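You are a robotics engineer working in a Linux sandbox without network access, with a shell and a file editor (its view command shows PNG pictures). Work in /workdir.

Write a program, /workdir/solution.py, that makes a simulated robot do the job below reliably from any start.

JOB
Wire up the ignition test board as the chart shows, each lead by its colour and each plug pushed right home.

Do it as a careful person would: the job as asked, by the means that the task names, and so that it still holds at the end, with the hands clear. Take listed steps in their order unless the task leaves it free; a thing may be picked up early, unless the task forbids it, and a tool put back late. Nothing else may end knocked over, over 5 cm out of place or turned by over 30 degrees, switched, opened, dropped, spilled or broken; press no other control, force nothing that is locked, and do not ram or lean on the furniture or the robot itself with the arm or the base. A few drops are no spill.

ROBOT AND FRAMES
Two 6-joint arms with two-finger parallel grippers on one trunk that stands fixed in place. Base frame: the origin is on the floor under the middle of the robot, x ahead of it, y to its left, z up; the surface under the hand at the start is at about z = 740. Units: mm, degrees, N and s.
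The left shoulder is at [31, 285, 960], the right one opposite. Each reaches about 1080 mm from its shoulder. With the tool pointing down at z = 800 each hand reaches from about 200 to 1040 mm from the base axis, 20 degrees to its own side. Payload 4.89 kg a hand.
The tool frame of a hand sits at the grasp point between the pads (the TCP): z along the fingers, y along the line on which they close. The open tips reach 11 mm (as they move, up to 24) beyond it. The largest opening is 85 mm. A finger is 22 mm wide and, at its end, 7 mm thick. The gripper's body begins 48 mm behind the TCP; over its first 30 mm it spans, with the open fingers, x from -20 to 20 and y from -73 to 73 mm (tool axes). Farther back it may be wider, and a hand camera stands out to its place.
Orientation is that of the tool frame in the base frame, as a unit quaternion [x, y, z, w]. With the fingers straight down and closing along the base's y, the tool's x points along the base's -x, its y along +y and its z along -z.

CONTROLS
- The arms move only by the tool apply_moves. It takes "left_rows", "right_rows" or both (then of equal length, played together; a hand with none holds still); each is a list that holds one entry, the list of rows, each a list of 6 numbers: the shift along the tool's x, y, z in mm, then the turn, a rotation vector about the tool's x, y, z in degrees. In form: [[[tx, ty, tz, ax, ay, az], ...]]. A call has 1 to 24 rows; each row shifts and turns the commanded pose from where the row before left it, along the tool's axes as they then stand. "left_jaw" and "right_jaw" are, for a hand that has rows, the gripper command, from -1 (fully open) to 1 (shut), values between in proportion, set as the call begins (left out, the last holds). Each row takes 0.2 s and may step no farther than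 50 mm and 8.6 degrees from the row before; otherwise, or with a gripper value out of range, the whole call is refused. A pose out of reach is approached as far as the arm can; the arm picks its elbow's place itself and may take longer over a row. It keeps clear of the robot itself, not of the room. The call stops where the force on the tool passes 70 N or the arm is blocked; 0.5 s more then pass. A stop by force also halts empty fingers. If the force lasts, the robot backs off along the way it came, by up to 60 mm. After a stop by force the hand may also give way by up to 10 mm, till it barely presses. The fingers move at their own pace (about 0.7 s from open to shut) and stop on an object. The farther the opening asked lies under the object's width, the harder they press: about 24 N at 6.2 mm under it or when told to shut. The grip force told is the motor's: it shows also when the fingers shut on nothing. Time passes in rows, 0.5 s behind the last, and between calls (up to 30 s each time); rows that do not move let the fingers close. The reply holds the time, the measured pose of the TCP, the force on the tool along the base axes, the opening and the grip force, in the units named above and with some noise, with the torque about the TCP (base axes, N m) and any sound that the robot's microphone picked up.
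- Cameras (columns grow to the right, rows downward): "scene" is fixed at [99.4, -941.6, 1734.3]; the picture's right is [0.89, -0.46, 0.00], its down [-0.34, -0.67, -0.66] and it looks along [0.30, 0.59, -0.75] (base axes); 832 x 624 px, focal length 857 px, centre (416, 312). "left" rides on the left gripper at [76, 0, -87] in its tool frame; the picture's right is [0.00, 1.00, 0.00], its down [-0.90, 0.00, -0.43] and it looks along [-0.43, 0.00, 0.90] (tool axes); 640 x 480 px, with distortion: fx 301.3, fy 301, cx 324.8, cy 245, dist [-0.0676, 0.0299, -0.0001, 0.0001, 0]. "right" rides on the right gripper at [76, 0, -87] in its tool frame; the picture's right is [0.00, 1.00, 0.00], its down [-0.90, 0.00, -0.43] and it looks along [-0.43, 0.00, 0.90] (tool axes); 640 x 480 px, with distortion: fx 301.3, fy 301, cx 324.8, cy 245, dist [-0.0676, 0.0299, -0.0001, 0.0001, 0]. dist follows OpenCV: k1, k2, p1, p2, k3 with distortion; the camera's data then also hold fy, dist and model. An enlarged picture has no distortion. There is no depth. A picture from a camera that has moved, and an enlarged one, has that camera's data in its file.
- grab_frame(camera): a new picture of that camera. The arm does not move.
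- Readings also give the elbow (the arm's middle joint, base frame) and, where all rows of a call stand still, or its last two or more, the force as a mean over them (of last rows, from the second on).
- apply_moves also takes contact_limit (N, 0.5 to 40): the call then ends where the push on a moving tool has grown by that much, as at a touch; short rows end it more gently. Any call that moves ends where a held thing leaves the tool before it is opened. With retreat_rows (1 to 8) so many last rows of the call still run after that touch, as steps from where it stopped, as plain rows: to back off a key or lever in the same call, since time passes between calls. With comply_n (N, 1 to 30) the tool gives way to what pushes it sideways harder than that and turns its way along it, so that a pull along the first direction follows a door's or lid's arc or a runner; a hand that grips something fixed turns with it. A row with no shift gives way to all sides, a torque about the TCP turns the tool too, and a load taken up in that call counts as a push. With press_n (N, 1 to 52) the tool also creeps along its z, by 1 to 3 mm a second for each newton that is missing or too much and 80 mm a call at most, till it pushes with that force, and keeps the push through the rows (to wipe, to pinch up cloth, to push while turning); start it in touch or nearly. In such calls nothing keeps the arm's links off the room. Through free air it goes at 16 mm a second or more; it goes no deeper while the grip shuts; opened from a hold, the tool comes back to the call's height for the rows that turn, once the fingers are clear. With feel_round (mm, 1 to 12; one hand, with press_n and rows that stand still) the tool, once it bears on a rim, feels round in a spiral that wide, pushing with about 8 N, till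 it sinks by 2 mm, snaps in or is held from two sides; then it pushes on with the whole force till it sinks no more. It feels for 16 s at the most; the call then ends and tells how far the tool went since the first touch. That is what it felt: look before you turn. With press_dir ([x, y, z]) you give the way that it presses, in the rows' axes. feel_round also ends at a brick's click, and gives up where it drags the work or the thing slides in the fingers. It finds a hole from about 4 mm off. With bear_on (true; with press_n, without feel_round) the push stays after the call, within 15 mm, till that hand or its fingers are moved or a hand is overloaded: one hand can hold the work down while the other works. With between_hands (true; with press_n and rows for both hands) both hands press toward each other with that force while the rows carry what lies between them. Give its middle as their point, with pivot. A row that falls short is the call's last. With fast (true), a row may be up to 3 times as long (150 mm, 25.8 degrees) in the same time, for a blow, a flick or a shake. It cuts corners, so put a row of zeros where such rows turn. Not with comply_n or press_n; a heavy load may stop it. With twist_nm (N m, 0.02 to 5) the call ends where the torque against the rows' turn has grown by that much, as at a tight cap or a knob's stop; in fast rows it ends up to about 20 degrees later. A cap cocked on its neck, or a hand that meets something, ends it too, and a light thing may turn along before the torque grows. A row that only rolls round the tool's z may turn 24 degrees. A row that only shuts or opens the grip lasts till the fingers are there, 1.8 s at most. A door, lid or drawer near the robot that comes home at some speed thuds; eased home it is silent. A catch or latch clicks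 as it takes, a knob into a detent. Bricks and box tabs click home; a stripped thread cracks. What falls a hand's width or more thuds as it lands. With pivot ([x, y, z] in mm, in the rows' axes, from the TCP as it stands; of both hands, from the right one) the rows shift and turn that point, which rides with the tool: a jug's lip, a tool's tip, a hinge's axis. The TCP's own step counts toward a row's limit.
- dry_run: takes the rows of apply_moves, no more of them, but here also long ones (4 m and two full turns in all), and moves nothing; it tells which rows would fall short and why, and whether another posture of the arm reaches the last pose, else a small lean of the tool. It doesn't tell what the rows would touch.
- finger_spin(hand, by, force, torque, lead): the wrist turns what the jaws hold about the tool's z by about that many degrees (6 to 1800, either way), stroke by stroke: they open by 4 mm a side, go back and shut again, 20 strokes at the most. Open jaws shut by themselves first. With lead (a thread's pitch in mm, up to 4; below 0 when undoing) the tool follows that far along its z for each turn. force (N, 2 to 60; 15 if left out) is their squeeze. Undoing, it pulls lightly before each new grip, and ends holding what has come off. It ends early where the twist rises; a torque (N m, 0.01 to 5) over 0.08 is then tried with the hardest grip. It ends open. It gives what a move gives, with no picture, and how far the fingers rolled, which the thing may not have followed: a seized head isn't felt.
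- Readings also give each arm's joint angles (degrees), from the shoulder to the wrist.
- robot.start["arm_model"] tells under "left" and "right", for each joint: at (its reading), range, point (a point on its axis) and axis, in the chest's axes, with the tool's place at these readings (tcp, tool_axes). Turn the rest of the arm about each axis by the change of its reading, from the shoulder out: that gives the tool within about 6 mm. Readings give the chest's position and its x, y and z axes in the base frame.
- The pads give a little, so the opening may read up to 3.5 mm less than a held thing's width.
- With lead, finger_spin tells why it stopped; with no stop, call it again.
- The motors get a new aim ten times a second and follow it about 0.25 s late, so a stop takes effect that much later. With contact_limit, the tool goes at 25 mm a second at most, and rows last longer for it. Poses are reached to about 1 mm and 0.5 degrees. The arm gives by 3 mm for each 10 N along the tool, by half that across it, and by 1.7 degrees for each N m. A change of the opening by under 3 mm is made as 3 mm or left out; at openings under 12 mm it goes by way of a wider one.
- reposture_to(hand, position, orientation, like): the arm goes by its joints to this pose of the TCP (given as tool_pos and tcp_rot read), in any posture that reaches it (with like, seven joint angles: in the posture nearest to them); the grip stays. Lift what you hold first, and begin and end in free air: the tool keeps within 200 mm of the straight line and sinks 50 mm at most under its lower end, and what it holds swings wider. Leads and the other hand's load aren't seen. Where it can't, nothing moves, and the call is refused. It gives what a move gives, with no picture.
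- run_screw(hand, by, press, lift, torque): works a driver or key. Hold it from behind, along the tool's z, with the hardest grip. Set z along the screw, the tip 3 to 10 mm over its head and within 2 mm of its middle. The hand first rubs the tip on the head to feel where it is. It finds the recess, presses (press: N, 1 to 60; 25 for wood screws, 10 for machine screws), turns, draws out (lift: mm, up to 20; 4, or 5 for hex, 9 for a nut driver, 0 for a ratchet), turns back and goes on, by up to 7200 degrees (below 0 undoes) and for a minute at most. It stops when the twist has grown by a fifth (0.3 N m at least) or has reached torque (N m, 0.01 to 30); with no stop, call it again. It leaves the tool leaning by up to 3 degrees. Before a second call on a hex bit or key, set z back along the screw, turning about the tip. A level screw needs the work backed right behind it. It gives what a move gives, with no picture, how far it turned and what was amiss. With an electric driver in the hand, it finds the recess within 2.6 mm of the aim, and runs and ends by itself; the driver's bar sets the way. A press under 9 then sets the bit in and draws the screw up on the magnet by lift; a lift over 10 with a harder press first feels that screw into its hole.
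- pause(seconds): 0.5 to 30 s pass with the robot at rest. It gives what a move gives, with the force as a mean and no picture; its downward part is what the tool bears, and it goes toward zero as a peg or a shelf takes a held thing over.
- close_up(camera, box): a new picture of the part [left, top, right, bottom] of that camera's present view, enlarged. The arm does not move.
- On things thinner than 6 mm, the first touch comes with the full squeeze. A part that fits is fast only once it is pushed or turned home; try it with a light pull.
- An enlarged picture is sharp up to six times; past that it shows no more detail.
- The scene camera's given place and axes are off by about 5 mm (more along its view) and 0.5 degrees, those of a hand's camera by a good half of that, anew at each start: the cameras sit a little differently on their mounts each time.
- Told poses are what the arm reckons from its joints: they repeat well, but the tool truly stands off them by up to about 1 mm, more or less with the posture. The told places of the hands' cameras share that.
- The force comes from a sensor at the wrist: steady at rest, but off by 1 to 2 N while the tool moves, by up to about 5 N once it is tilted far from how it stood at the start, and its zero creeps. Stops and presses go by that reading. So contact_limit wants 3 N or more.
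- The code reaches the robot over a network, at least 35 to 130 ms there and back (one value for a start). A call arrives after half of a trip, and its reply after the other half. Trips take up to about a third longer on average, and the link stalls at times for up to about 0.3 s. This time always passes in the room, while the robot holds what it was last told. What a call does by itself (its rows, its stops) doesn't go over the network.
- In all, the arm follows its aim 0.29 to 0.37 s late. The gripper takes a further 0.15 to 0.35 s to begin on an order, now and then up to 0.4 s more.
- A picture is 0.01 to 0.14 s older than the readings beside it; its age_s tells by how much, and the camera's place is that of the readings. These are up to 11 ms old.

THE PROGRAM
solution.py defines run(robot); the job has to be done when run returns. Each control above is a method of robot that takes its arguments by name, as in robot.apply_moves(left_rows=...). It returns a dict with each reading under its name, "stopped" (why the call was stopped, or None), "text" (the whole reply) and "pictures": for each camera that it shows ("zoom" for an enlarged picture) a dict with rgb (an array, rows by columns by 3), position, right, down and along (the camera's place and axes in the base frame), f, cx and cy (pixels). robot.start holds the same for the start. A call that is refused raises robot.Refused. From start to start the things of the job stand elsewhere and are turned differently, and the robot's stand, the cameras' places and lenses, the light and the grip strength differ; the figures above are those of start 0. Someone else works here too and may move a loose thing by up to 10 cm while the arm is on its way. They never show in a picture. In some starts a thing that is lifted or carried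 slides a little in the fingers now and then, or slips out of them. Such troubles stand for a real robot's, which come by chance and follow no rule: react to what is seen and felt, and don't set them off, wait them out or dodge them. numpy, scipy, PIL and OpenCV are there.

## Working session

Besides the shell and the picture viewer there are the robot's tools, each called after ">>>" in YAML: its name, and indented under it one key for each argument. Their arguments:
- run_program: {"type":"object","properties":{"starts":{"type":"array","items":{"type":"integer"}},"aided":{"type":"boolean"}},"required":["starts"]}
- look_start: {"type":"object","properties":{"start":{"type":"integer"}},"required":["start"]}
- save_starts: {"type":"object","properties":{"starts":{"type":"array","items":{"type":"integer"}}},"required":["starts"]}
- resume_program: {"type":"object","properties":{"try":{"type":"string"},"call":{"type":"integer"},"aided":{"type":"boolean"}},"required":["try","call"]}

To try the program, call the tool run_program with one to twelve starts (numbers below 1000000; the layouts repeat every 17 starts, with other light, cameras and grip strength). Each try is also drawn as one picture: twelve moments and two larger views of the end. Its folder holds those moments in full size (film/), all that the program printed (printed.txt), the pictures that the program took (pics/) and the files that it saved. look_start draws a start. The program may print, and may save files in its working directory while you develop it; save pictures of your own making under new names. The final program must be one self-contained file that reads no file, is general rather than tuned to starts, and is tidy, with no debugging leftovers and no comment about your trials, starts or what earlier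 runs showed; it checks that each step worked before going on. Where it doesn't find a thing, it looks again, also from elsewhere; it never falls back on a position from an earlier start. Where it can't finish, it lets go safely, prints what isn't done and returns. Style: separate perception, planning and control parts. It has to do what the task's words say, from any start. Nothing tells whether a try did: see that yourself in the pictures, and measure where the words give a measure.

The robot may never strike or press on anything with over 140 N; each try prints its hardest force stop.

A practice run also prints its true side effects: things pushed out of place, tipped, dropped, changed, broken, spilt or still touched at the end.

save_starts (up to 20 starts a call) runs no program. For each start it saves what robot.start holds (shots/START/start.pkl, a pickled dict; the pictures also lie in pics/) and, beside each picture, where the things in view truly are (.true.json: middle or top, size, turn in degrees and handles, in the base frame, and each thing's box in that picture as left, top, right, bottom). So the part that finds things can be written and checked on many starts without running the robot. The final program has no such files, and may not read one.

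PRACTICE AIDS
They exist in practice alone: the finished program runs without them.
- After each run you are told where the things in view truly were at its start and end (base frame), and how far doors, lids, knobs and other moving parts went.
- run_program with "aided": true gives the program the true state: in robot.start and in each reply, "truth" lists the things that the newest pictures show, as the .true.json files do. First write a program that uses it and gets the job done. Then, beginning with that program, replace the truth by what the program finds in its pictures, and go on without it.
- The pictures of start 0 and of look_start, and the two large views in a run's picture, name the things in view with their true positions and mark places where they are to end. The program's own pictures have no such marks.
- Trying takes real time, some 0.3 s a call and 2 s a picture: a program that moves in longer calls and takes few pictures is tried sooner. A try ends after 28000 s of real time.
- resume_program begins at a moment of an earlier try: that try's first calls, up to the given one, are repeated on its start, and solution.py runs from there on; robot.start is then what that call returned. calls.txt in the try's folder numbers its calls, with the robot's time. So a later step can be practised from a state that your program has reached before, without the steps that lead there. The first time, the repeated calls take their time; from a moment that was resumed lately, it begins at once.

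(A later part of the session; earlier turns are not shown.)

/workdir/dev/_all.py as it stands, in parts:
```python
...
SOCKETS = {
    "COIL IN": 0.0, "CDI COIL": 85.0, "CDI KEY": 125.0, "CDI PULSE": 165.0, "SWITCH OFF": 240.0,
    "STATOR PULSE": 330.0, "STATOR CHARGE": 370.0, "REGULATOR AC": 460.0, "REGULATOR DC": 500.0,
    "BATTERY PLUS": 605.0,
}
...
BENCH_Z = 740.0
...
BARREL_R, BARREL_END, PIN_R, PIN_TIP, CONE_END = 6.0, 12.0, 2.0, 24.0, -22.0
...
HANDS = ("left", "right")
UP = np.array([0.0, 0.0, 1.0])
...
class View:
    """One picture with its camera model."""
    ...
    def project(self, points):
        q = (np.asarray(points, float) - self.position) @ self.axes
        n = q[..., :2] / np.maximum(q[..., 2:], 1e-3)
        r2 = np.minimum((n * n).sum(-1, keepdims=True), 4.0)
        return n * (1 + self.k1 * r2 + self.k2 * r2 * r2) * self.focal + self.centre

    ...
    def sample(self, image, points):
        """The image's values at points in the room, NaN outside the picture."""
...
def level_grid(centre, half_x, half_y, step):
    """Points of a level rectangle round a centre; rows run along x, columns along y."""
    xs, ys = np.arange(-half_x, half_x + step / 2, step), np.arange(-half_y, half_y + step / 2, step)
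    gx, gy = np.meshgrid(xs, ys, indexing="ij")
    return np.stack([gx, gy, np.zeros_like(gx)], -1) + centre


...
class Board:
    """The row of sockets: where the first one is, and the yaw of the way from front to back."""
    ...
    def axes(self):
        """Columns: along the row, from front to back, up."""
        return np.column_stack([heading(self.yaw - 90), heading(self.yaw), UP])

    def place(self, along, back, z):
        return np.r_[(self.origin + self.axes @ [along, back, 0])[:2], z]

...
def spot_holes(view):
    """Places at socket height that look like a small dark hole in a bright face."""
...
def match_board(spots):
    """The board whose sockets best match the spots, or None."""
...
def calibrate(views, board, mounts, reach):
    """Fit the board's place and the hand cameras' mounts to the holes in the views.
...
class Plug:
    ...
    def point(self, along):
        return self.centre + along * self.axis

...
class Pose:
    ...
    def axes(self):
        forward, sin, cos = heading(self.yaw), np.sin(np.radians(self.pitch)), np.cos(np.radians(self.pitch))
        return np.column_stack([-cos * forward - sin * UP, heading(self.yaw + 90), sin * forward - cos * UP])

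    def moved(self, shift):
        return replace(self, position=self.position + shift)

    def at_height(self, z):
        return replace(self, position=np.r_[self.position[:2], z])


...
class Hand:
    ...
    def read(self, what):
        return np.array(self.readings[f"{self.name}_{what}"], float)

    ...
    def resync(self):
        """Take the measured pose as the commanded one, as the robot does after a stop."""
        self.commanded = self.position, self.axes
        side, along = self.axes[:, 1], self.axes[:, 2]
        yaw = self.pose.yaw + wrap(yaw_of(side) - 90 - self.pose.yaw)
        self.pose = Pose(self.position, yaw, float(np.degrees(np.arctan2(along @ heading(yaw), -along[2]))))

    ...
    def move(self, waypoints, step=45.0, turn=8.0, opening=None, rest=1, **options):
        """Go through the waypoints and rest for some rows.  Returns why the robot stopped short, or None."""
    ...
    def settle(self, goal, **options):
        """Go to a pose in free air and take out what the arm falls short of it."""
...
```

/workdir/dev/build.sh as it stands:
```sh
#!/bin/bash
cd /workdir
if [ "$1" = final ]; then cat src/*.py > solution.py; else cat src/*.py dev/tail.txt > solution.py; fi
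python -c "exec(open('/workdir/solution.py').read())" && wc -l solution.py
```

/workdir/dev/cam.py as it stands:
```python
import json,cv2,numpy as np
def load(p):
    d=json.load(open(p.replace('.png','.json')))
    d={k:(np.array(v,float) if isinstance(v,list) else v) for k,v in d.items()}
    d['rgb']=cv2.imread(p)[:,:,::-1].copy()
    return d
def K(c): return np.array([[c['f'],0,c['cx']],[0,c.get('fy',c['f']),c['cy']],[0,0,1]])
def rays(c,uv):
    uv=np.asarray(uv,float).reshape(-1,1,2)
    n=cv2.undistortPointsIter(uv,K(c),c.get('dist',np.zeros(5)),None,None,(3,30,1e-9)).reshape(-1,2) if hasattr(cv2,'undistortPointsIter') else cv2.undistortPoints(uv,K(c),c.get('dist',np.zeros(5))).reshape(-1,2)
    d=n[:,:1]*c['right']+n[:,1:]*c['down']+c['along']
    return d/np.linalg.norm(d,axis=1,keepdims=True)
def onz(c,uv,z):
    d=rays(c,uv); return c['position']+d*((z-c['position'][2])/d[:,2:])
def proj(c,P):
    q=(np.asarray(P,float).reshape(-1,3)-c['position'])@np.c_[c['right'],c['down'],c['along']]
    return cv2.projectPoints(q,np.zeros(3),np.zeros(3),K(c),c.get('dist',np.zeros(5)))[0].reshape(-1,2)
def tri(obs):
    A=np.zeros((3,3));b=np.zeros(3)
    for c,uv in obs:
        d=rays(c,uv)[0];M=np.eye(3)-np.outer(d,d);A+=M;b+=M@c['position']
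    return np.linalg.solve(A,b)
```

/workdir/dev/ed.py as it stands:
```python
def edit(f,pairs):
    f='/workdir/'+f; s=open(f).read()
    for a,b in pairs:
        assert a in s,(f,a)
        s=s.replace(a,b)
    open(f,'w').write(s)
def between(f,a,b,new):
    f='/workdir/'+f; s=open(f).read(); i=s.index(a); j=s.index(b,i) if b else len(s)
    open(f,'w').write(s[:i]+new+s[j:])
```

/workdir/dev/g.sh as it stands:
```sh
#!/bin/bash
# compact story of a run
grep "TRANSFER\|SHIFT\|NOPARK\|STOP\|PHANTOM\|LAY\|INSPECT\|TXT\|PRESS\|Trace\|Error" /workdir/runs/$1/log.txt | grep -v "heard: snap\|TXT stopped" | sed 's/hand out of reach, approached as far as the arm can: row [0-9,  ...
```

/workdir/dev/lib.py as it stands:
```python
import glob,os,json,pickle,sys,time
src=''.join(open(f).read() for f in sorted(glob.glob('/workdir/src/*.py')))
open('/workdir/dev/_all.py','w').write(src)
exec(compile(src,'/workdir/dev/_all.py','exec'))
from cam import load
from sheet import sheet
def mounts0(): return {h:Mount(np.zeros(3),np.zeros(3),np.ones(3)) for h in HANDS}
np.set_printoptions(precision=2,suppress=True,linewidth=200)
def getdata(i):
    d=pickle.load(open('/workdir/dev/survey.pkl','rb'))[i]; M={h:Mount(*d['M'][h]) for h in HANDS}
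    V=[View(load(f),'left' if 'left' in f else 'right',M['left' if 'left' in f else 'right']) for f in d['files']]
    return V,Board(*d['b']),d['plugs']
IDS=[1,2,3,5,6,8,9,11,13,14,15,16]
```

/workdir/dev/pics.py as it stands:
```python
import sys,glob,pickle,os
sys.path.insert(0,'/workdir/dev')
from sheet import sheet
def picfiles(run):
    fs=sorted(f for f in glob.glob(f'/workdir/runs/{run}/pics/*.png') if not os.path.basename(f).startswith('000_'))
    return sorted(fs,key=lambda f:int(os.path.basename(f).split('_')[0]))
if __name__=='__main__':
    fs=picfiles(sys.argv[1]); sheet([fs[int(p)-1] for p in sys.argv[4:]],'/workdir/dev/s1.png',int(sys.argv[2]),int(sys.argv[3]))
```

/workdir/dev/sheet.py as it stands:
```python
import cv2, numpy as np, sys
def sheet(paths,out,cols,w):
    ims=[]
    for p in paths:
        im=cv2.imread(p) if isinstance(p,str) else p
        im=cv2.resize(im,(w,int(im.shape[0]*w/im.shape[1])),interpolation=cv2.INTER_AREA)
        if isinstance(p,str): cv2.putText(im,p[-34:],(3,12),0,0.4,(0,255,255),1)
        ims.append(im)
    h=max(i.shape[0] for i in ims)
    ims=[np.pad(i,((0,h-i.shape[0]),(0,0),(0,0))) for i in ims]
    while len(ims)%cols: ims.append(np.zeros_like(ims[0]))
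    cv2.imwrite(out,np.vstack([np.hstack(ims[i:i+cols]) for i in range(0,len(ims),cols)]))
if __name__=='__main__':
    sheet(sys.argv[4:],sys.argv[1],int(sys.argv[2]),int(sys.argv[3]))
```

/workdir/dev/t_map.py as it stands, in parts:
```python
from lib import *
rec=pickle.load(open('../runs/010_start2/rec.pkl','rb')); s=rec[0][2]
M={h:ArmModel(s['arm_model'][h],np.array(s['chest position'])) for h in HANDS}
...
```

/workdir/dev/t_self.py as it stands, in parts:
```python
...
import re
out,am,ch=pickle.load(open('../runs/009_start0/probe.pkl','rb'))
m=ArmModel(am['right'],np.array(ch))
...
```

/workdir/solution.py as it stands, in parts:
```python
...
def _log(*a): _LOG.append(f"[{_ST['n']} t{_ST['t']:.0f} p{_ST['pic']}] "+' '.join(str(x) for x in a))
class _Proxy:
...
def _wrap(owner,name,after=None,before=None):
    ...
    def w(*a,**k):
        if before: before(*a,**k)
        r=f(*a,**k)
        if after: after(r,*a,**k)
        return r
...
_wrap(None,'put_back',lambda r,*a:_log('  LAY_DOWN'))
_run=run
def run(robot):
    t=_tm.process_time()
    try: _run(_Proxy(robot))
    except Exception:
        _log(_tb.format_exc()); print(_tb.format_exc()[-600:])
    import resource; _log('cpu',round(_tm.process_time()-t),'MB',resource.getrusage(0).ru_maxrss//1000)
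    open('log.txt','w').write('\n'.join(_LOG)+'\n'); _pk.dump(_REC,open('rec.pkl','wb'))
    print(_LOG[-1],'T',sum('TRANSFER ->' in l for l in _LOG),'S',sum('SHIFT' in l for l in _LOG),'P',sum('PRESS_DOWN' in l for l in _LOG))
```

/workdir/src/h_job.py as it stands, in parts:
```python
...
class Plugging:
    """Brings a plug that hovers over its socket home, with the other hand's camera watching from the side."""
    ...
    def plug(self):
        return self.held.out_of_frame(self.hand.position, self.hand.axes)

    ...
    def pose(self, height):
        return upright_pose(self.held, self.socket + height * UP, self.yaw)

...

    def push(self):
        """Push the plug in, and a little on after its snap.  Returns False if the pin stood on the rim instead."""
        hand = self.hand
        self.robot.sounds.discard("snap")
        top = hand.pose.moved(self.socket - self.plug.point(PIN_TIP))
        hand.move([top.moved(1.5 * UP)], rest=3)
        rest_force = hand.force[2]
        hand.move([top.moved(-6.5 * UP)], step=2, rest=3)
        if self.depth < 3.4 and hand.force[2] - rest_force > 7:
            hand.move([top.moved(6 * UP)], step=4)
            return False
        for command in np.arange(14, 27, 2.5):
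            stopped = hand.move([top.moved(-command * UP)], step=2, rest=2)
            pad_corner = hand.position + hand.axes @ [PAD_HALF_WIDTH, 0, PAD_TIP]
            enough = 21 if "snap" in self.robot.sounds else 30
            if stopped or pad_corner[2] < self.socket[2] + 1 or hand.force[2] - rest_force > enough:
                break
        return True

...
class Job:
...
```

```bash
cd /workdir/dev && python - <<'E'
from ed import *
between('src/h_job.py',"    def push(self):","        for command in np.arange(14","""    def feel_for_hole(self):
        \"\"\"Let the pin slide round on the rim.  Returns whether it sank in.\"\"\"
        hand = self.hand
        hand.move([hand.pose.at_height(hand.position[2] + 0.5)], step=4)
        hand.move([hand.pose], press_n=12, feel_round=4, press_dir=[float(x) for x in -UP @ hand.axes])
        hand.resync()
        return self.depth > 3.4

    def push(self):
        \"\"\"Push the plug in, and on after its snap.  Returns False if the pin didn't find the hole.\"\"\"
        hand = self.hand
        self.robot.sounds.discard("snap")
        top = hand.pose.moved(self.socket - self.plug.point(PIN_TIP))
        hand.move([top.moved(1.5 * UP)], rest=3)
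        rest_force = hand.force[2]
        hand.move([top.moved(-6.5 * UP)], step=2, rest=3)
        if self.depth < 3.4 and hand.force[2] - rest_force > 7:
            if not self.feel_for_hole():
                hand.move([top.moved(6 * UP)], step=4)
                return False
            top = hand.pose.at_height(top.position[2])
""")
edit('dev/tail.txt',[("_run=run\n",'''_wrap(Plugging,'feel_for_hole',lambda r,s:_log('  FEEL',r,'miss',s.plug.point(24)-s.socket,_REC[-1][2]['text'][:400].split('left_')[0]))
import os as _os
_CFG=eval(open('/workdir/dev/cfg.txt').read()) if _os.path.exists('/workdir/dev/cfg.txt') else {}
def _resume(robot):
    rec=_pk.load(open(f"/workdir/runs/{_CFG['run']}/rec.pkl",'rb')); st=dict(rec[0][2])
    for k,a,q in rec[1:_CFG['call']+1]: st.update({x:y for x,y in q.items() if x.startswith(HANDS)})
    st['pictures']={c:dict(p,rgb=np.zeros((480,640,3))) for c,p in rec[0][2]['pictures'].items()}
    for h in HANDS:
        R0,R1=(Rotation.from_quat(q[h+'_tcp_rot']).as_matrix() for q in (rec[0][2],st)); p=st['pictures'][h]
        p['position']=np.array(st[h+'_tool_pos'])+R1@R0.T@(np.array(p['position'])-rec[0][2][h+'_tool_pos'])
        for k in ('right','down','along'): p[k]=R1@R0.T@np.array(p[k])
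    robot.start=st
    d=[d for d in _pk.load(open('/workdir/dev/survey2.pkl','rb')) if d['run']==_CFG['run']][0]
    def fb(j):
        j.room.board=Board(*d['b']); j.room.plugged=dict(_CFG['plugged'])
        for h,hand in j.robot.hands.items(): hand.mount.shift,hand.mount.turn,hand.mount.white=d['M'][h]
        return True
    Job.find_board=fb
if _CFG.get('offsets'):
    _push=Plugging.push
    def _offpush(s):
        if _CFG['offsets']: s.socket0=s.socket; s.socket=s.socket+_CFG['offsets'].pop(0); s.hand.settle(s.pose(3.5)); r=_push(s); s.socket=s.socket0; return r
        return _push(s)
    Plugging.push=_offpush
_run=run
'''),("    try: _run(_Proxy(robot))\n","    robot=_Proxy(robot)\n    if _CFG.get('run'): _resume(robot)\n    try: _run(robot)\n")])
open('/workdir/dev/cfg.txt','w').write(repr(dict(run='011_start1',call=322,offsets=[[2.,1.5,0],[-2.5,0,0],[0,-3.,0]],plugged={'REGULATOR DC':'red','BATTERY PLUS':'red','CDI PULSE':'blue','STATOR PULSE':'blue','STATOR CHARGE':'green','REGULATOR AC':'green'})))
E
cd /workdir && dev/build.sh
```

```text
1937 solution.py
```

>>> resume_program:
  try: "011_start1"
  call: 322
  aided: true

```text
start 1: the program ran to its end; ended at 1811 s after 752 calls; force stops 1, the hardest at 70 N; side effects: none; picture: runs/012_start1/film.png
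truly, at the start (base frame, mm): yellow lead middle [378.0, 235.0, 743.0]; yellow plug middle [395.0, 394.0, 746.0], turned 174.0 degrees; yellow plug middle [365.0, 77.0, 746.0], turned -5.0 degrees; black lead middle [367.0, 292.0, 743.0]; black plug middle [379.0, 451.0, 746.0], turned -4.0 degrees; black plug middle [356.0, 133.0, 746.0], turned 180.0 degrees; blue lead middle [345.0, 173.0, 742.0]; blue plug middle [371.0, 331.0, 746.0], turned -10.0 degrees; blue plug middle [319.0, 15.0, 746.0], turned 171.0 degrees; green lead middle [399.0, -175.0, 742.0]; green plug middle [392.0, -15.0, 746.0], turned -177.0 degrees; green plug middle [407.0, -334.0, 746.0], turned -177.0 degrees; red lead middle [305.0, -132.0, 742.0]; red plug middle [265.0, 23.0, 746.0], turned -166.0 degrees; red plug middle [344.0, -287.0, 746.0], turned -166.0 degrees; wiring chart middle [726.0, 98.0, 873.0], turned -86.0 degrees
truly, at the end (base frame, mm): yellow lead middle [493.0, 132.0, 801.0]; yellow plug middle [474.0, 59.0, 790.0], turned -113.0 degrees; yellow plug middle [481.0, 215.0, 791.0], turned -133.0 degrees; black lead middle [493.0, 127.0, 800.0]; black plug middle [463.0, 44.0, 790.0], turned 84.0 degrees; black plug middle [481.0, 175.0, 791.0], turned -163.0 degrees; blue lead middle [496.0, 37.0, 862.0]; blue plug middle [481.0, 135.0, 791.0], turned -3.0 degrees; blue plug middle [481.0, -30.0, 791.0], turned 162.0 degrees; green lead middle [478.0, -78.0, 843.0]; green plug middle [481.0, -160.0, 791.0], turned 25.0 degrees; green plug middle [481.0, -70.0, 791.0], turned 176.0 degrees; red lead middle [485.0, -223.0, 822.0]; red plug middle [481.0, -305.0, 791.0], turned -42.0 degrees; red plug middle [481.0, -200.0, 791.0], turned 168.0 degrees; scrap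 tray middle [445.0, 675.0, 754.0], turned -90.0 degrees
Not done: no yellow plug in COIL IN; no black plug in SWITCH OFF
[752 t1811 p339] cpu 182 MB 593 T 3 S 5 P 0
```

```bash
cd /workdir; dev/g.sh 012_start1 | head -70; grep "FEEL\|push" runs/012_start1/log.txt | cut -c1-400
```

```text
[6 t711 p3] SHIFT black [ 15.6 -134.7 -19.8] open 19 to [ -22.6 -131. -17.8] yaw88>77 cost0.65
[67 t814 p26] TRANSFER black [ 344.9 -159.4 6.6] yaw-93 tilt0 s0.46 CDI KEY c0.48 left 45 0
[96 t868 p33] STOP (left hand): it sank and bears again, or is held from two sides
[96 t868 p33] TXT the left tool went since the first touch: [-0.7, -2.3, -7.7] => True
[113 t892 p39] SHIFT black [ 25.3 -157.8 -19.8] open 19 to [ 76.9 -194.6 -17.8] yaw-48>-14 cost0.35
[168 t990 p54] TRANSFER black [ 136.9 -180.4 6.7] yaw-175 tilt1 s0.56 SWITCH OFF c1.60 left 45 0
[191 t1039 p61] TXT the left tool went since the first touch: [-2.6, -0.4, -4.2] => False
[243 t1119 p84] TRANSFER yellow [ 282.3 -136.1 6.5] yaw-142 tilt0 s0.48 CDI COIL c0.00 left 45 0
[275 t1174 p93] STOP (left hand): it sank and bears again, or is held from two sides
[275 t1174 p93] TXT the left tool went since the first touch: [2.1, 2.8, -6.9] => True
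[750 t1805 p339] INSPECT []
[96 t868 p33]   FEEL True miss [ 0.2 -1.9 -8. ] time_s: 868.4
[99 t873 p33]   push True -2.3/-1 0.9/12 0.0/-0 8.0/1 8.1/13 12.3/8* 12.3/12 F [ 0.6  0.7 11.8]
[191 t1039 p61]   FEEL True miss [-3.  -0.1 -5.4] time_s: 1039.4
[194 t1045 p61]   push True -1.7/-1 1.1/11 0.5/-1 5.4/6 7.7/22 11.5/19 13.6/21 F [ 8.8 -0.1 21.3]
[275 t1174 p93]   FEEL True miss [ 1.9  3.3 -7.7] time_s: 1173.8
[279 t1180 p93]   push True -1.4/-0 1.4/14 1.3/1 7.7/-0 8.4/14 12.7/10* 12.7/15 12.8/22 F [-2.9  3.2 21.6]
```

View /workdir/runs/012_start1/film.png

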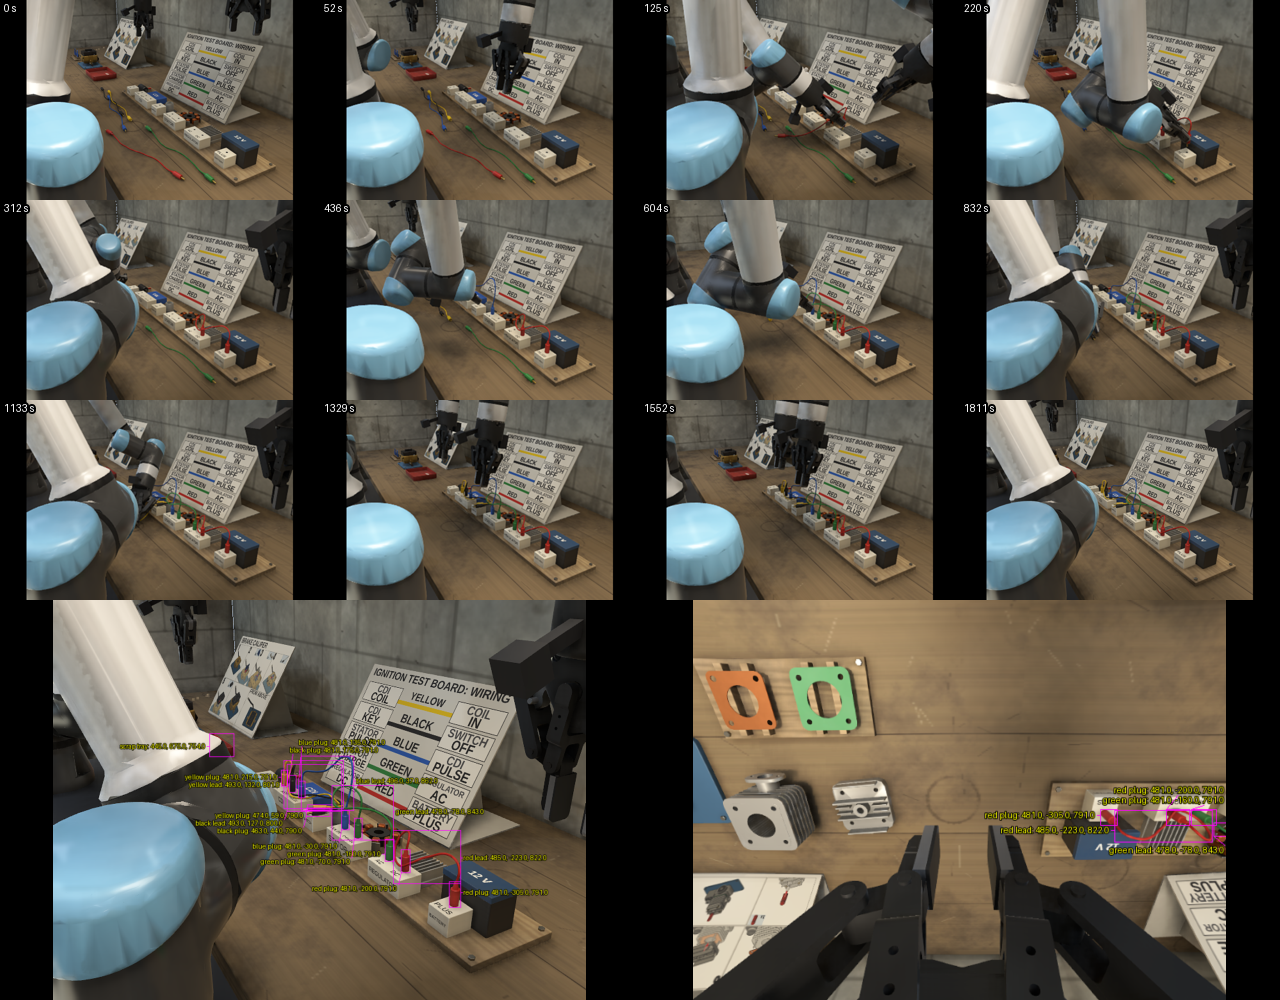

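```bash
cd /workdir && awk '/^\[1[0-9][0-9] |^\[2[0-4][0-9] /' runs/012_start1/log.txt | grep -v nogo | cut -c1-175 | head -60; python - <<'E'
import pickle,numpy as np
rec=pickle.load(open('/workdir/runs/012_start1/rec.pkl','rb'))
for n,(k,a,q) in enumerate(rec):
    if q.get('stopped') and 'changed by as much' not in q['stopped']: print(n,q['stopped'][:150])
for n in range(186,200):
    k,a,q=rec[n]; print(n,k,q.get('left_tool_pos'),q.get('left_ft_force'),q.get('left_opening'),[l[:90] for l in q['text'].splitlines() if l.startswith(('heard','stop'))],[(t['name'][:3],t['centre'],t['tilt']) for t in q.get('truth',[]) if t['name'] in('black plug',)] if k=='close_up' else '')
E
```

```text
[104 t878 p35]   standing black -1.0  err[ 0.3  0.1 -0.5] truetilt89
[106 t884 p35] TRANSFER -> True
[106 t884 p35]   stepped {'black': 0} 21
[112 t892 p38]   ends yellow [ 278.7 -202.3    6.6] yaw-147 tilt-0 s0.50 w31 | yellow [  34.  -131.     6.8] yaw101 tilt1 s0.47 w31 COV
[112 t892 p38]   ends black [  35.  -149.1    6.6] yaw132 tilt0 s0.52 w16 COV
[113 t892 p39]   track black [332.5 265.5 746. ] yaw133 tilt0 s0.75 d [ 0.4  0.3 -0. ]  err[ 0.4  0.9 -0. ] truetilt0
[113 t892 p39] SHIFT black [  25.3 -157.8  -19.8] open 19 to [  76.9 -194.6  -17.8] yaw-48>-14 cost0.35
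[115 t897 p40]   track black [331.5 266.8 745.3] yaw133 tilt-0 s0.73 d [-0.6  1.5 -0.7]  err[-0.6  2.2 -0.7] truetilt0
[125 t919 p40]   stepped {'black': 1} 23
[131 t926 p43]   ends yellow [  64.4 -162.1    6.6] yaw120 tilt0 s0.50 w31 COV | yellow [ 281.  -201.2    6.5] yaw-150 tilt-0 s0.47 w31
[131 t926 p43]   ends black [  79.5 -180.2    6.6] yaw165 tilt0 s0.55 w41 COV
[132 t926 p44]   track black [301.2 220.8 746. ] yaw165 tilt0 s0.83 d [ 0.1  0.1 -0. ]  err[0.4 0.4 0. ] truetilt0
[132 t926 p44] SHIFT black [  76.2 -192.8  -19.8] open 19 to [ 108.4 -195.   -17.8] yaw-15>-5 cost0.31
[134 t931 p45]   track black [299.9 221.4 746. ] yaw166 tilt0 s0.69 d [-1.2  0.7 -0. ]  err[-0.9  0.9  0. ] truetilt0
[142 t950 p45]   stepped {'black': 2} 25
[148 t957 p48]   ends yellow [  88.3 -163.5    6.7] yaw123 tilt1 s0.47 w31 COV | yellow [ 281.4 -198.     6.6] yaw-156 tilt-0 s0.46 w31
[148 t957 p48]   ends black [ 108.2 -181.8    6.7] yaw175 tilt0 s0.48 w41 COV
[149 t957 p49]   track black [299.6 192.  746.1] yaw174 tilt0 s0.81 d [ 0.2 -0.  -0. ]  err[-0.3  0.6  0.1] truetilt0
[149 t957 p49] SHIFT black [ 108.2 -181.8  -19.8] open 19 to [ 138.2 -182.   -17.8] yaw-5>4 cost0.18
[151 t962 p50]   track black [298.5 191.8 746.1] yaw174 tilt-1 s0.73 d [-1.  -0.2 -0. ]  err[-1.4  0.5  0.3] truetilt0
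[161 t983 p50]   stepped {'black': 3} 27
[167 t990 p53]   ends yellow [ 282.3 -196.4    6.6] yaw-159 tilt-0 s0.48 w31 | yellow [ 113.5 -165.8    6.6] yaw130 tilt0 s0.46 w31 COV
[167 t990 p53]   ends black [ 136.9 -180.4    6.7] yaw-175 tilt1 s0.56 w41 COV
[168 t990 p54]   track black [300.3 162.8 746.1] yaw-175 tilt1 s0.81 d [-0.5 -0.5 -0. ]  err[0.4 0.3 0.1] truetilt0
[168 t990 p54] TRANSFER black [ 136.9 -180.4    6.7] yaw-175 tilt1 s0.56 SWITCH OFF c1.60 left 45 0
[170 t994 p55]   track black [299.8 162.5 746.1] yaw-175 tilt1 s0.75 d [-1.  -0.8 -0. ]  err[-0.1 -0.   0.1] truetilt0
[172 t996 p56]   track black [298.9 162.4 745.8] yaw-175 tilt1 s0.68 d [-0.9 -0.1 -0.3]  err[-1.1 -0.1 -0.3] truetilt0
[175 t1000 p57]   track black [298.9 162.7 745.4] yaw-176 tilt1 s0.61 d [ 0.   0.3 -0.4]  err[-1.1  0.2 -0.6] truetilt0
[177 t1002 p57]   pick (array([-3.3,  0. , 25.3]), 45) open 12.2 grip 32.8 z 765.8
[182 t1013 p59]   held black [480.8  60.3 825.3] yaw-144 tilt89 s0.49 d [-0.5  0.2  0.3] dtip [-0.9 -0.1  0.3]  err[ 0.7  0.2 -1.7] truetilt89
[182 t1013 p59]   watch True offs [('left', array([0.1, 0.1, 0.1])), ('right', array([1.8, 1. , 0.4]))] 110 43
[185 t1014 p61]   held black [480.9  60.2 811.1] yaw-99 tilt89 s0.49 d [-0.2  0.3 -0.1] dtip [-0.2  0.4 -0.1]  err[-0.1  0.1 -1.9] truetilt89
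[185 t1014 p61]   line_up True miss [-0.3 -0.3  3.6]
[191 t1039 p61]   TXT the left tool went since the first touch: [-2.6, -0.4, -4.2]
[191 t1039 p61]   FEEL True miss [-3.  -0.1 -5.4] time_s: 1039.4
[194 t1045 p61]   push True -1.7/-1 1.1/11 0.5/-1 5.4/6 7.7/22 11.5/19 13.6/21 F [ 8.8 -0.1 21.3]
[199 t1049 p63]   standing black None  err[8.2 5.1 0.5] truetilt2
[201 t1055 p63] TRANSFER -> False
[201 t1055 p63]   stepped {'black': 4} 30
[207 t1063 p66]   old  yellow [ 282.1 -136.4    6.6] yaw-142 tilt-0 s0.45 w31
[207 t1063 p66]   old  black [ 136.9 -180.4    6.7] yaw-175 tilt1 s0.56 w41 COV
[213 t1070 p69]   old  yellow [ 282.  -135.8    6.5] yaw-142 tilt0 s0.47 w31
[213 t1070 p69]   ends black [245.6  -2.2  49.8] yaw169 tilt-7 s0.51 w17
[219 t1080 p72]   ends yellow [ 281.7 -135.9    6.5] yaw-142 tilt0 s0.46 w31 | yellow [233.1   9.   50.7] yaw154 tilt-1 s0.55 w17
[219 t1080 p72]   ends black [245.7  -1.8  49.8] yaw170 tilt-2 s0.49 w5
[219 t1080 p72]   stepped {'black': 5} 37
[225 t1090 p75]   old  yellow [ 282.5 -136.4    6.6] yaw-142 tilt0 s0.49 w31
[225 t1090 p75]   ends black [247.1 -13.6  60.5] yaw86 tilt74 s0.33 w41
[231 t1098 p78]   old  yellow [ 282.4 -136.     6.6] yaw-142 tilt0 s0.50 w31
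[231 t1098 p78]   ends black [245.7  -2.   50.2] yaw171 tilt-1 s0.50 w41
[237 t1107 p81]   old  yellow [ 282.1 -136.1    6.5] yaw-142 tilt0 s0.47 w31
[237 t1107 p81]   ends black [245.6  -1.8  49.8] yaw171 tilt-2 s0.49 w41
[243 t1119 p84]   old  yellow [ 282.3 -136.1    6.5] yaw-142 tilt0 s0.48 w31
[243 t1119 p84]   ends black [245.8  -1.5  49.2] yaw171 tilt-2 s0.46 w21
[243 t1119 p84] TRANSFER yellow [ 282.3 -136.1    6.5] yaw-142 tilt0 s0.48 CDI COIL c0.00 left 45 0
[246 t1131 p85]   track yellow [345.4  17.6 746.1] yaw-142 tilt1 s0.71 d [ 0.3 -0.2  0.1]  err[-0.3 -1.1 -0. ] truetilt0
[248 t1133 p86]   track yellow [345.2  17.5 746.3] yaw-142 tilt1 s0.71 d [-0.2 -0.2  0.2]  err[-0.5 -1.2  0.2] truetilt0
96 stopped in row 2 (left hand): it sank and bears again, or is held from two sides; the commanded pose is now the measured one
137 stopped in row 9 (left hand): the force on the tool passed its limit at 70 N (the readings are from after the stop); the commanded pose is now the mea
275 stopped in row 2 (left hand): it sank and bears again, or is held from two sides; the commanded pose is now the measured one
186 apply_moves [459.5, 59.4, 825.1] [0.4, -0.2, -0.5] 12.2 ['stops so far: 1, the hardest at 70 N'] 
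187 apply_moves [458.8, 60.1, 826.2] [0.6, -0.2, -0.7] 12.2 ['stops so far: 1, the hardest at 70 N'] 
188 apply_moves [458.7, 59.9, 824.1] [0.3, -0.1, -0.8] 12.2 ['stops so far: 1, the hardest at 70 N'] 
189 apply_moves [458.2, 59.8, 821.0] [0.1, 0.7, 10.9] 12.2 ['stops so far: 1, the hardest at 70 N'] 
190 apply_moves [458.7, 60.0, 821.9] [0.2, 0.1, -0.8] 12.2 ['stops so far: 1, the hardest at 70 N'] 
191 apply_moves [455.7, 59.6, 816.8] [2.2, -3.4, 6.2] 11.9 ['stops so far: 1, the hardest at 70 N'] 
192 apply_moves [457.2, 60.0, 814.3] [5.5, -1.2, 22.2] 11.9 ['stops so far: 1, the hardest at 70 N'] 
193 apply_moves [458.1, 60.4, 810.5] [8.2, -0.4, 18.9] 11.9 ['stops so far: 1, the hardest at 70 N'] 
194 apply_moves [458.3, 60.3, 808.4] [8.8, -0.1, 21.3] 11.9 ['stops so far: 1, the hardest at 70 N'] 
195 apply_moves [457.0, 60.4, 808.4] [4.3, 0.8, 8.9] 11.9 ['stops so far: 1, the hardest at 70 N'] 
196 apply_moves [456.8, 60.3, 808.5] [0.5, 0.4, -0.4] 22.0 ['stops so far: 1, the hardest at 70 N'] 
197 apply_moves [416.3, 59.7, 843.0] [0.7, 0.4, -0.9] 22.0 ['stops so far: 1, the hardest at 70 N'] 
198 close_up None None None [] [('bla', [473.0, 55.0, 790.0], 88), ('bla', [481.0, 175.0, 791.0], 0)]
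199 close_up None None None [] [('bla', [473.0, 55.0, 790.0], 88), ('bla', [481.0, 175.0, 791.0], 0)]
```

```bash
cd /workdir && python - <<'E'
import pickle,numpy as np
rec=pickle.load(open('/workdir/runs/012_start1/rec.pkl','rb'))
for n in list(range(114,126))+list(range(133,143)):
    k,a,q=rec[n]; print(n,k,q.get('time_s'),q.get('left_tool_pos'),q.get('left_ft_force'),q.get('left_opening'),q.get('left_joint angles'),len(a.get('left_rows',[[]])[0]),a.get('contact_limit'),(q.get('stopped') or '')[:60])
print(rec[137][1]); print(rec[137][2]['text'])
E
awk '/^\[(2[89][0-9]|3[0-4][0-9]) /' runs/012_start1/log.txt | grep -v nogo | cut -c1-175 | head -30;  python dev/pics.py 012_start1 4 400 3 5 7 26 40 45 50 55 59 61 63 96
```

```text
114 apply_moves 897.1 [323.1, 275.4, 823.5] [0.1, -0.4, 0.3] 44.1 [2.2, -8.9, 0.0, 152.2, 143.4, 90.0, -45.7] 13 None 
115 close_up None None None None None 0 None 
116 apply_moves 898.9 [322.8, 276.1, 793.8] [0.4, -0.5, 0.2] 18.9 [2.1, -1.4, 0.0, 154.4, 153.2, 90.0, -46.2] 4 None 
117 apply_moves 900.2 [322.8, 276.1, 778.4] [0.2, 0.0, 0.3] 18.9 [2.2, 3.1, 0.0, 155.2, 158.5, 90.0, -46.2] 3 None 
118 apply_moves 901.4 [323.6, 276.8, 777.3] [0.2, -0.5, 0.2] 18.9 [2.0, 3.4, 0.0, 155.3, 158.8, 90.0, -46.4] 2 None 
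119 apply_moves 902.5 [322.2, 276.6, 777.4] [0.0, -0.2, 0.5] 18.9 [2.1, 3.2, 0.0, 155.5, 158.9, 90.0, -46.3] 2 None 
120 apply_moves 904.9 [322.0, 276.7, 764.2] [0.3, 0.0, 0.5] 18.9 [2.0, 7.3, 0.0, 156.0, 163.4, 90.0, -46.4] 9 4 stopped in row 9 (left hand): the force on the tool changed 
121 apply_moves 905.9 [322.2, 276.7, 764.4] [0.4, 0.0, 0.3] 18.9 [2.0, 7.3, 0.0, 156.0, 163.5, 90.0, -46.3] 1 None 
122 apply_moves 907.2 [322.2, 276.7, 764.4] [0.4, 0.1, 0.7] 11.9 [2.0, 7.2, 0.0, 156.0, 163.5, 90.0, -46.3] 1 None 
123 apply_moves 916.3 [286.6, 223.2, 766.0] [-0.2, -0.2, 0.3] 11.9 [14.5, 6.9, 0.0, 155.8, 163.0, 90.1, 0.5] 20 8 
124 apply_moves 917.9 [286.5, 223.2, 766.1] [0.2, -0.2, 0.4] 24.8 [14.5, 6.9, 0.0, 155.8, 162.9, 90.1, 0.5] 1 None 
125 apply_moves 919.4 [286.4, 222.9, 825.6] [0.2, 0.2, -0.3] 24.8 [14.5, -9.5, 0.0, 152.2, 143.0, 90.1, 0.5] 4 None 
133 apply_moves 931.3 [288.0, 224.2, 824.0] [0.2, -0.1, 0.1] 43.8 [14.2, -8.9, 0.0, 152.1, 143.0, 90.0, -0.6] 10 None 
134 close_up None None None None None 0 None 
135 apply_moves 933.0 [287.2, 224.7, 793.5] [0.5, -0.4, 0.4] 18.9 [14.1, -1.3, 0.0, 154.3, 152.9, 90.0, -0.6] 4 None 
136 apply_moves 934.3 [287.5, 224.7, 777.9] [0.2, -0.2, 0.3] 18.9 [14.1, 3.2, 0.0, 155.1, 158.3, 90.0, -0.6] 3 None 
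137 apply_moves 936.8 [288.0, 224.1, 764.3] [0.1, -0.5, 0.6] 18.9 [14.1, 7.4, 0.0, 155.7, 163.0, 90.0, -0.6] 9 4 stopped in row 9 (left hand): the force on the tool passed i
138 apply_moves 937.7 [288.1, 224.2, 764.2] [-0.2, -0.2, 0.3] 18.9 [14.1, 7.5, 0.0, 155.7, 163.1, 90.0, -0.6] 1 None 
139 apply_moves 939.1 [288.1, 224.2, 764.3] [0.1, -0.2, 0.7] 12.2 [14.1, 7.4, 0.0, 155.7, 163.0, 90.0, -0.6] 1 None 
140 apply_moves 947.0 [286.2, 192.0, 765.7] [0.5, -0.3, 0.5] 12.2 [20.7, 9.2, 0.0, 152.4, 161.7, 90.1, 15.6] 17 8 
141 apply_moves 948.4 [286.2, 192.0, 765.8] [0.0, -0.2, 0.4] 24.8 [20.7, 9.2, 0.0, 152.4, 161.7, 90.1, 15.6] 1 None 
142 apply_moves 949.9 [285.9, 192.1, 826.6] [-0.6, -0.1, -0.2] 24.8 [20.7, -5.8, 0.0, 149.1, 143.5, 90.1, 15.6] 4 None 
{'left_rows': [[[-0.0, 0.0, 2.0, 0.0, 0.0, -0.0], [-0.0, 0.0, 2.0, 0.0, 0.0, -0.0], [-0.0, 0.0, 2.0, 0.0, 0.0, -0.0], [-0.0, 0.0, 2.0, 0.0, 0.0, -0.0], [-0.0, 0.0, 2.0, 0.0, 0.0, -0.0], [-0.0, 0.0, 2.0, 0.0, 0.0, -0.0], [-0.0, 0.0, 2.0, 0.0, 0.0, -0.0], [-0.0, 0.0, 2.0, 0.0, 0.0, -0.0], [0.0, 0.0, 0.0, 0.0, 0.0, -0.0]]], 'contact_limit': 4}
time_s: 936.8
left_tool_pos: [288.0, 224.1, 764.3]
left_tcp_rot: [0.128, 0.992, 0.0, -0.001]
left_ft_force: [0.1, -0.5, 0.6]
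left_moment: [0.05, 0.0, 0.01]
left_opening: 18.9
left_grip_force: 0.1
left_joint angles: [14.1, 7.4, 0.0, 155.7, 163.0, 90.0, -0.6]
left_elbow: [111.0, 400.0, 1380.9]
right_tool_pos: [379.5, -519.4, 1034.4]
right_tcp_rot: [0.0, 1.0, -0.003, -0.001]
right_ft_force: [0.6, 2.0, 0.5]
right_moment: [-0.27, 0.11, -0.03]
right_opening: 25.9
right_grip_force: 0.0
right_joint angles: [-40.6, -25.0, 0.0, 125.1, 100.3, 90.3, -40.6]
right_elbow: [-72.0, -298.0, 1345.2]
left joints allow a turn about the tool's z of: [170.0, -170.0]
chest position: [-0.1, 0.2, 959.8]
chest axes: [[1.0, 0.0, 0.0], [0.0, 1.0, 0.0], [0.0, 0.0, 1.0]]
stops so far: 1, the hardest at 70 N
stopped in row 9 (left hand): the force on the tool passed its limit at 70 N (the readings are from after the stop); the commanded pose is now the measured one
[284 t1185 p95]   standing yellow -0.5  err[ 0.3  0.1 -0.5] truetilt88
[285 t1190 p95] TRANSFER -> True
[285 t1190 p95]   stepped {'black': 5, 'yellow': 0} 51
[291 t1197 p98]   ends yellow [243.9  -0.9  50.9] yaw154 tilt-2 s0.56 w22
[291 t1197 p98]   old  black [245.8  -1.5  49.2] yaw171 tilt-2 s0.46 w21
[291 t1197 p98]   stepped {'black': 5, 'yellow': 1} 53
[297 t1205 p101]   ends yellow [243.4  -1.2  51.3] yaw157 tilt-1 s0.56 w18
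[297 t1205 p101]   ends black [255.7 -10.6  50.6] yaw175 tilt-2 s0.48 w15 COV
[297 t1205 p101]   stepped {'black': 5, 'yellow': 2} 55
[303 t1213 p104]   ends yellow [244.   -0.7  50.3] yaw157 tilt-3 s0.55 w18
[303 t1213 p104]   ends black [256.1 -10.6  49.8] yaw174 tilt-3 s0.47 w15 COV
[303 t1213 p104]   stepped {'black': 5, 'yellow': 3} 56
[309 t1221 p107]   ends yellow [243.7  -1.   50.7] yaw157 tilt-2 s0.55 w17
[309 t1221 p107]   ends black [256.  -10.2  50.4] yaw174 tilt-2 s0.48 w16 COV
[309 t1221 p107]   stepped {'black': 5, 'yellow': 4} 58
[315 t1228 p110]   ends yellow [243.9  -0.7  50.5] yaw156 tilt-1 s0.57 w17 COV
[315 t1228 p110]   ends black [256.1 -10.7  50.2] yaw174 tilt-3 s0.46 w18 COV
[315 t1228 p110]   stepped {'black': 5, 'yellow': 5} 59
[321 t1236 p113]   old  yellow [243.9  -0.7  50.5] yaw156 tilt-1 s0.57 w17 COV
[321 t1236 p113]   old  black
[327 t1244 p116]   ends yellow [243.7  -1.   50.8] yaw156 tilt-0 s0.59 w8
[327 t1244 p116]   old  black
[333 t1254 p119]   ends yellow [243.7  -1.   50.9] yaw156 tilt-0 s0.57 w13
[333 t1254 p119]   old  black
[339 t1265 p122]   ends yellow [243.9  -0.6  50.4] yaw156 tilt1 s0.54 w17
[339 t1265 p122]   ends black [256.2 -11.2  49.6] yaw175 tilt-2 s0.42 w18 COV
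[340 t1265 p123]   track black [469.2  44.4 789. ] yaw177 tilt-3 s0.82 d [-0.7  0.4 -0. ]  err[ 0.3  0.8 -0.7] truetilt0
[340 t1265 p123]   stepped {'black': 5, 'yellow': 6} 71
[346 t1275 p126]   ends yellow [243.8  -0.4  50.5] yaw157 tilt-1 s0.56 w18 COV
[346 t1275 p126]   old  black [256.2 -11.2  49.6] yaw175 tilt-2 s0.42 w18 COV
```

View /workdir/dev/s1.png

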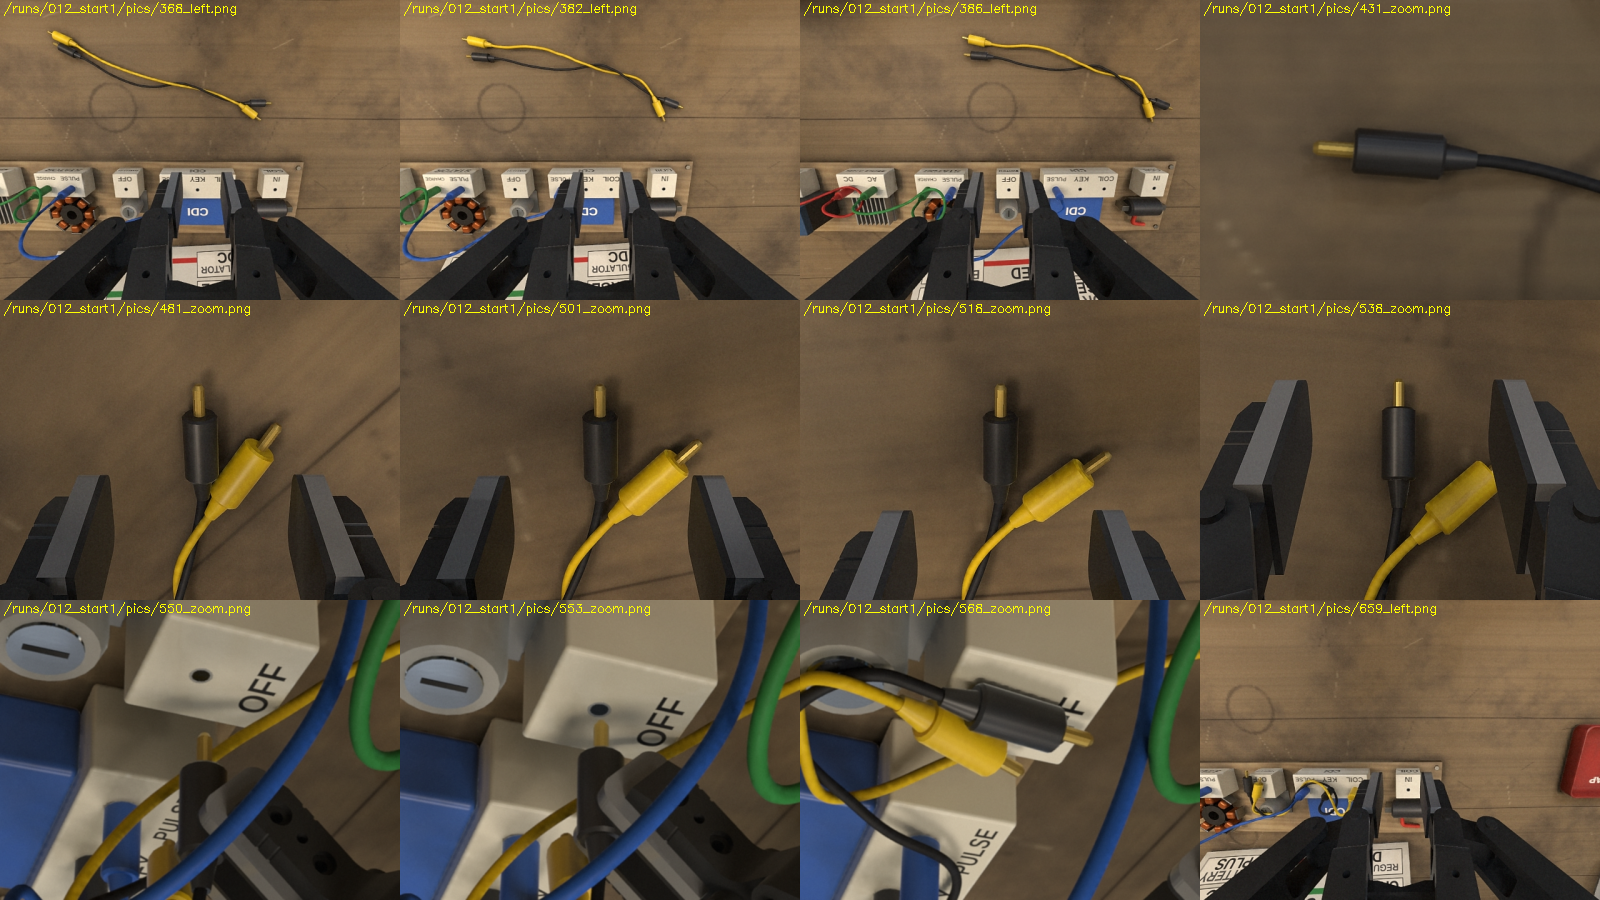

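```bash
cd /workdir/dev && cat > t_lay.py <<'E'
from lib import *
from pics import picfiles
runs={1:'011_start1',3:'011_start3',4:'011_start4',6:'011_start6',7:'011_start7',10:'011_start10',12:'011_start12',14:'011_start14',2:'010_start2',9:'010_start9',0:'009_start0'}
ims=[]
for i in map(int,sys.argv[1:]):
    if i in IDS: V,b,P=getdata(i)
    else:
        fs=[f for f in picfiles(runs[i]) if 'zoom' not in f][:12]; M=mounts0(); V=[View(load(f),'left' if 'left' in f else 'right',M['left' if 'left' in f else 'right']) for f in fs]
        b=match_board(np.concatenate([spot_holes(v) for v in V[:2]]))
        for reach in (12,4): b,c=calibrate(V,b,M,reach)
        V=[v for v in V if v.axes[2,2]<-0.85 and v.position[0]<420]
    g=level_grid(b.place(300,-160,BENCH_Z+2),115,470,0.6)[::-1,::-1]
    best=np.zeros(g.shape[:2]); im=np.zeros(g.shape)
    for v in V:
        px=v.project(g); s=v.sample(v.rgb/v.mount.white,g); w=np.isfinite(s[...,0])*(px[...,1]<265)/np.linalg.norm(g-v.position,axis=2)
        m=w>best; im[m]=s[m]; best[m]=w[m]
    im=np.clip(im*1.3,0,255).astype(np.uint8)[...,::-1].copy(); cv2.putText(im,str(i),(5,25),0,1,(0,255,255),2); ims.append(im)
sheet(ims,'s1.png',2,950)
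E
python t_lay.py 0 1 2 3 4 5 6 7 8 9 10 11 12 13 14 15 16
```

```text
Traceback (most recent call last):
  File "/workdir/dev/t_lay.py", line 9, in <module>
    b=match_board(np.concatenate([spot_holes(v) for v in V[:2]]))
                  ~~~~~~~~~~~~~~^^^^^^^^^^^^^^^^^^^^^^^^^^^^^^^^
ValueError: need at least one array to concatenate
```

View /workdir/dev/s1.png

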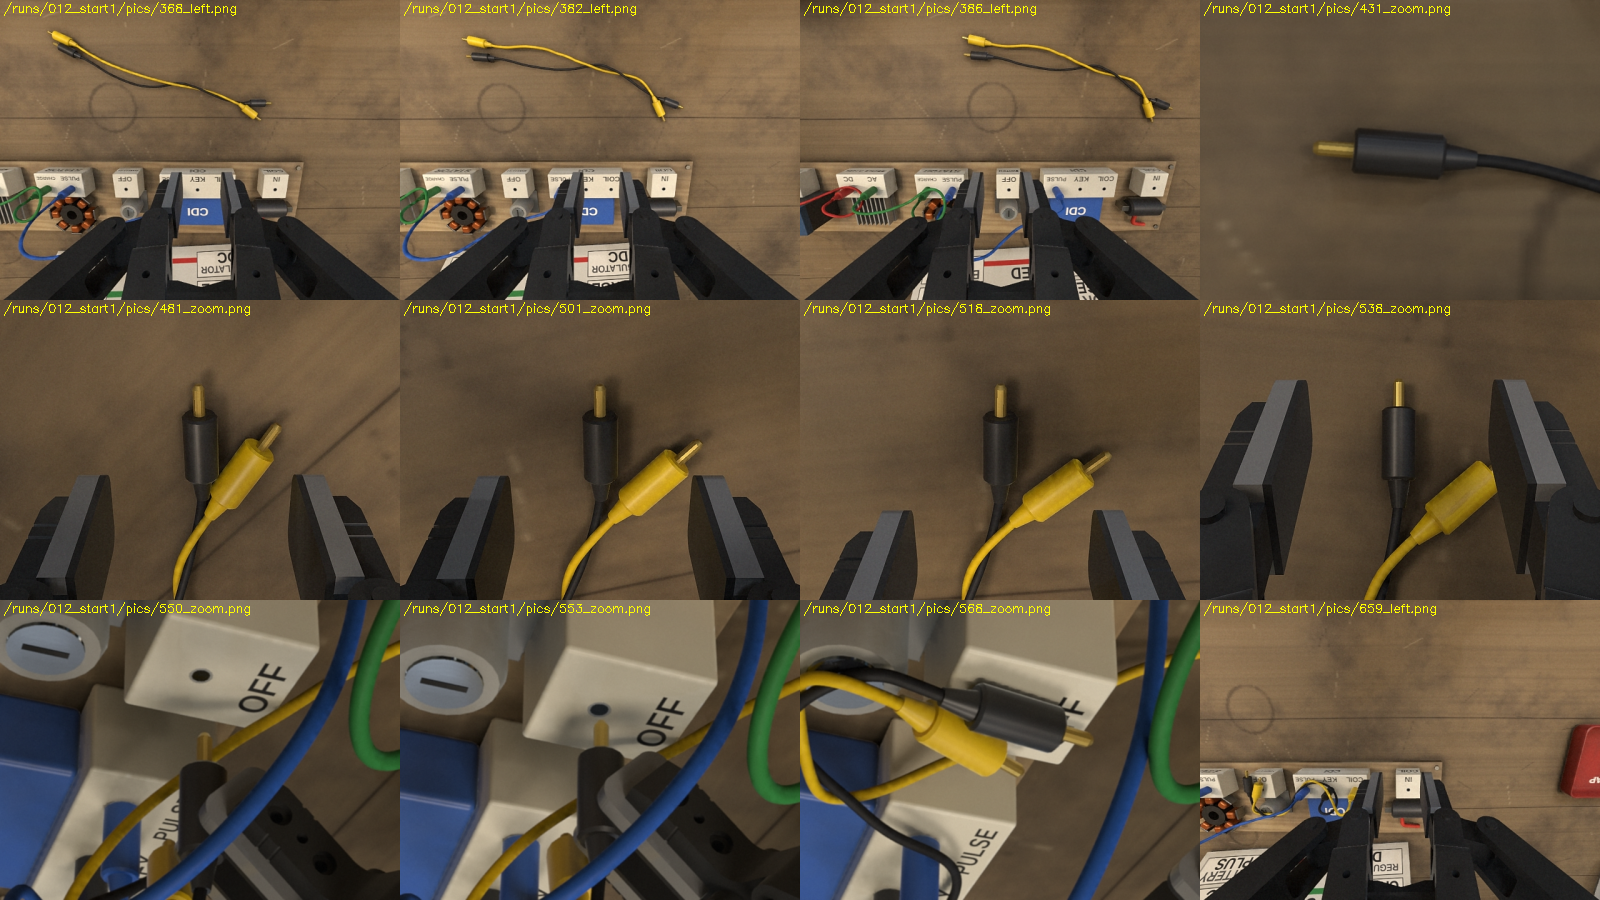

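```bash
cd /workdir/dev && python t_lay.py 1 2 3 4 5 6 7 8 9 10 11 12 13 14 15 16
```

```text
(no output)
```

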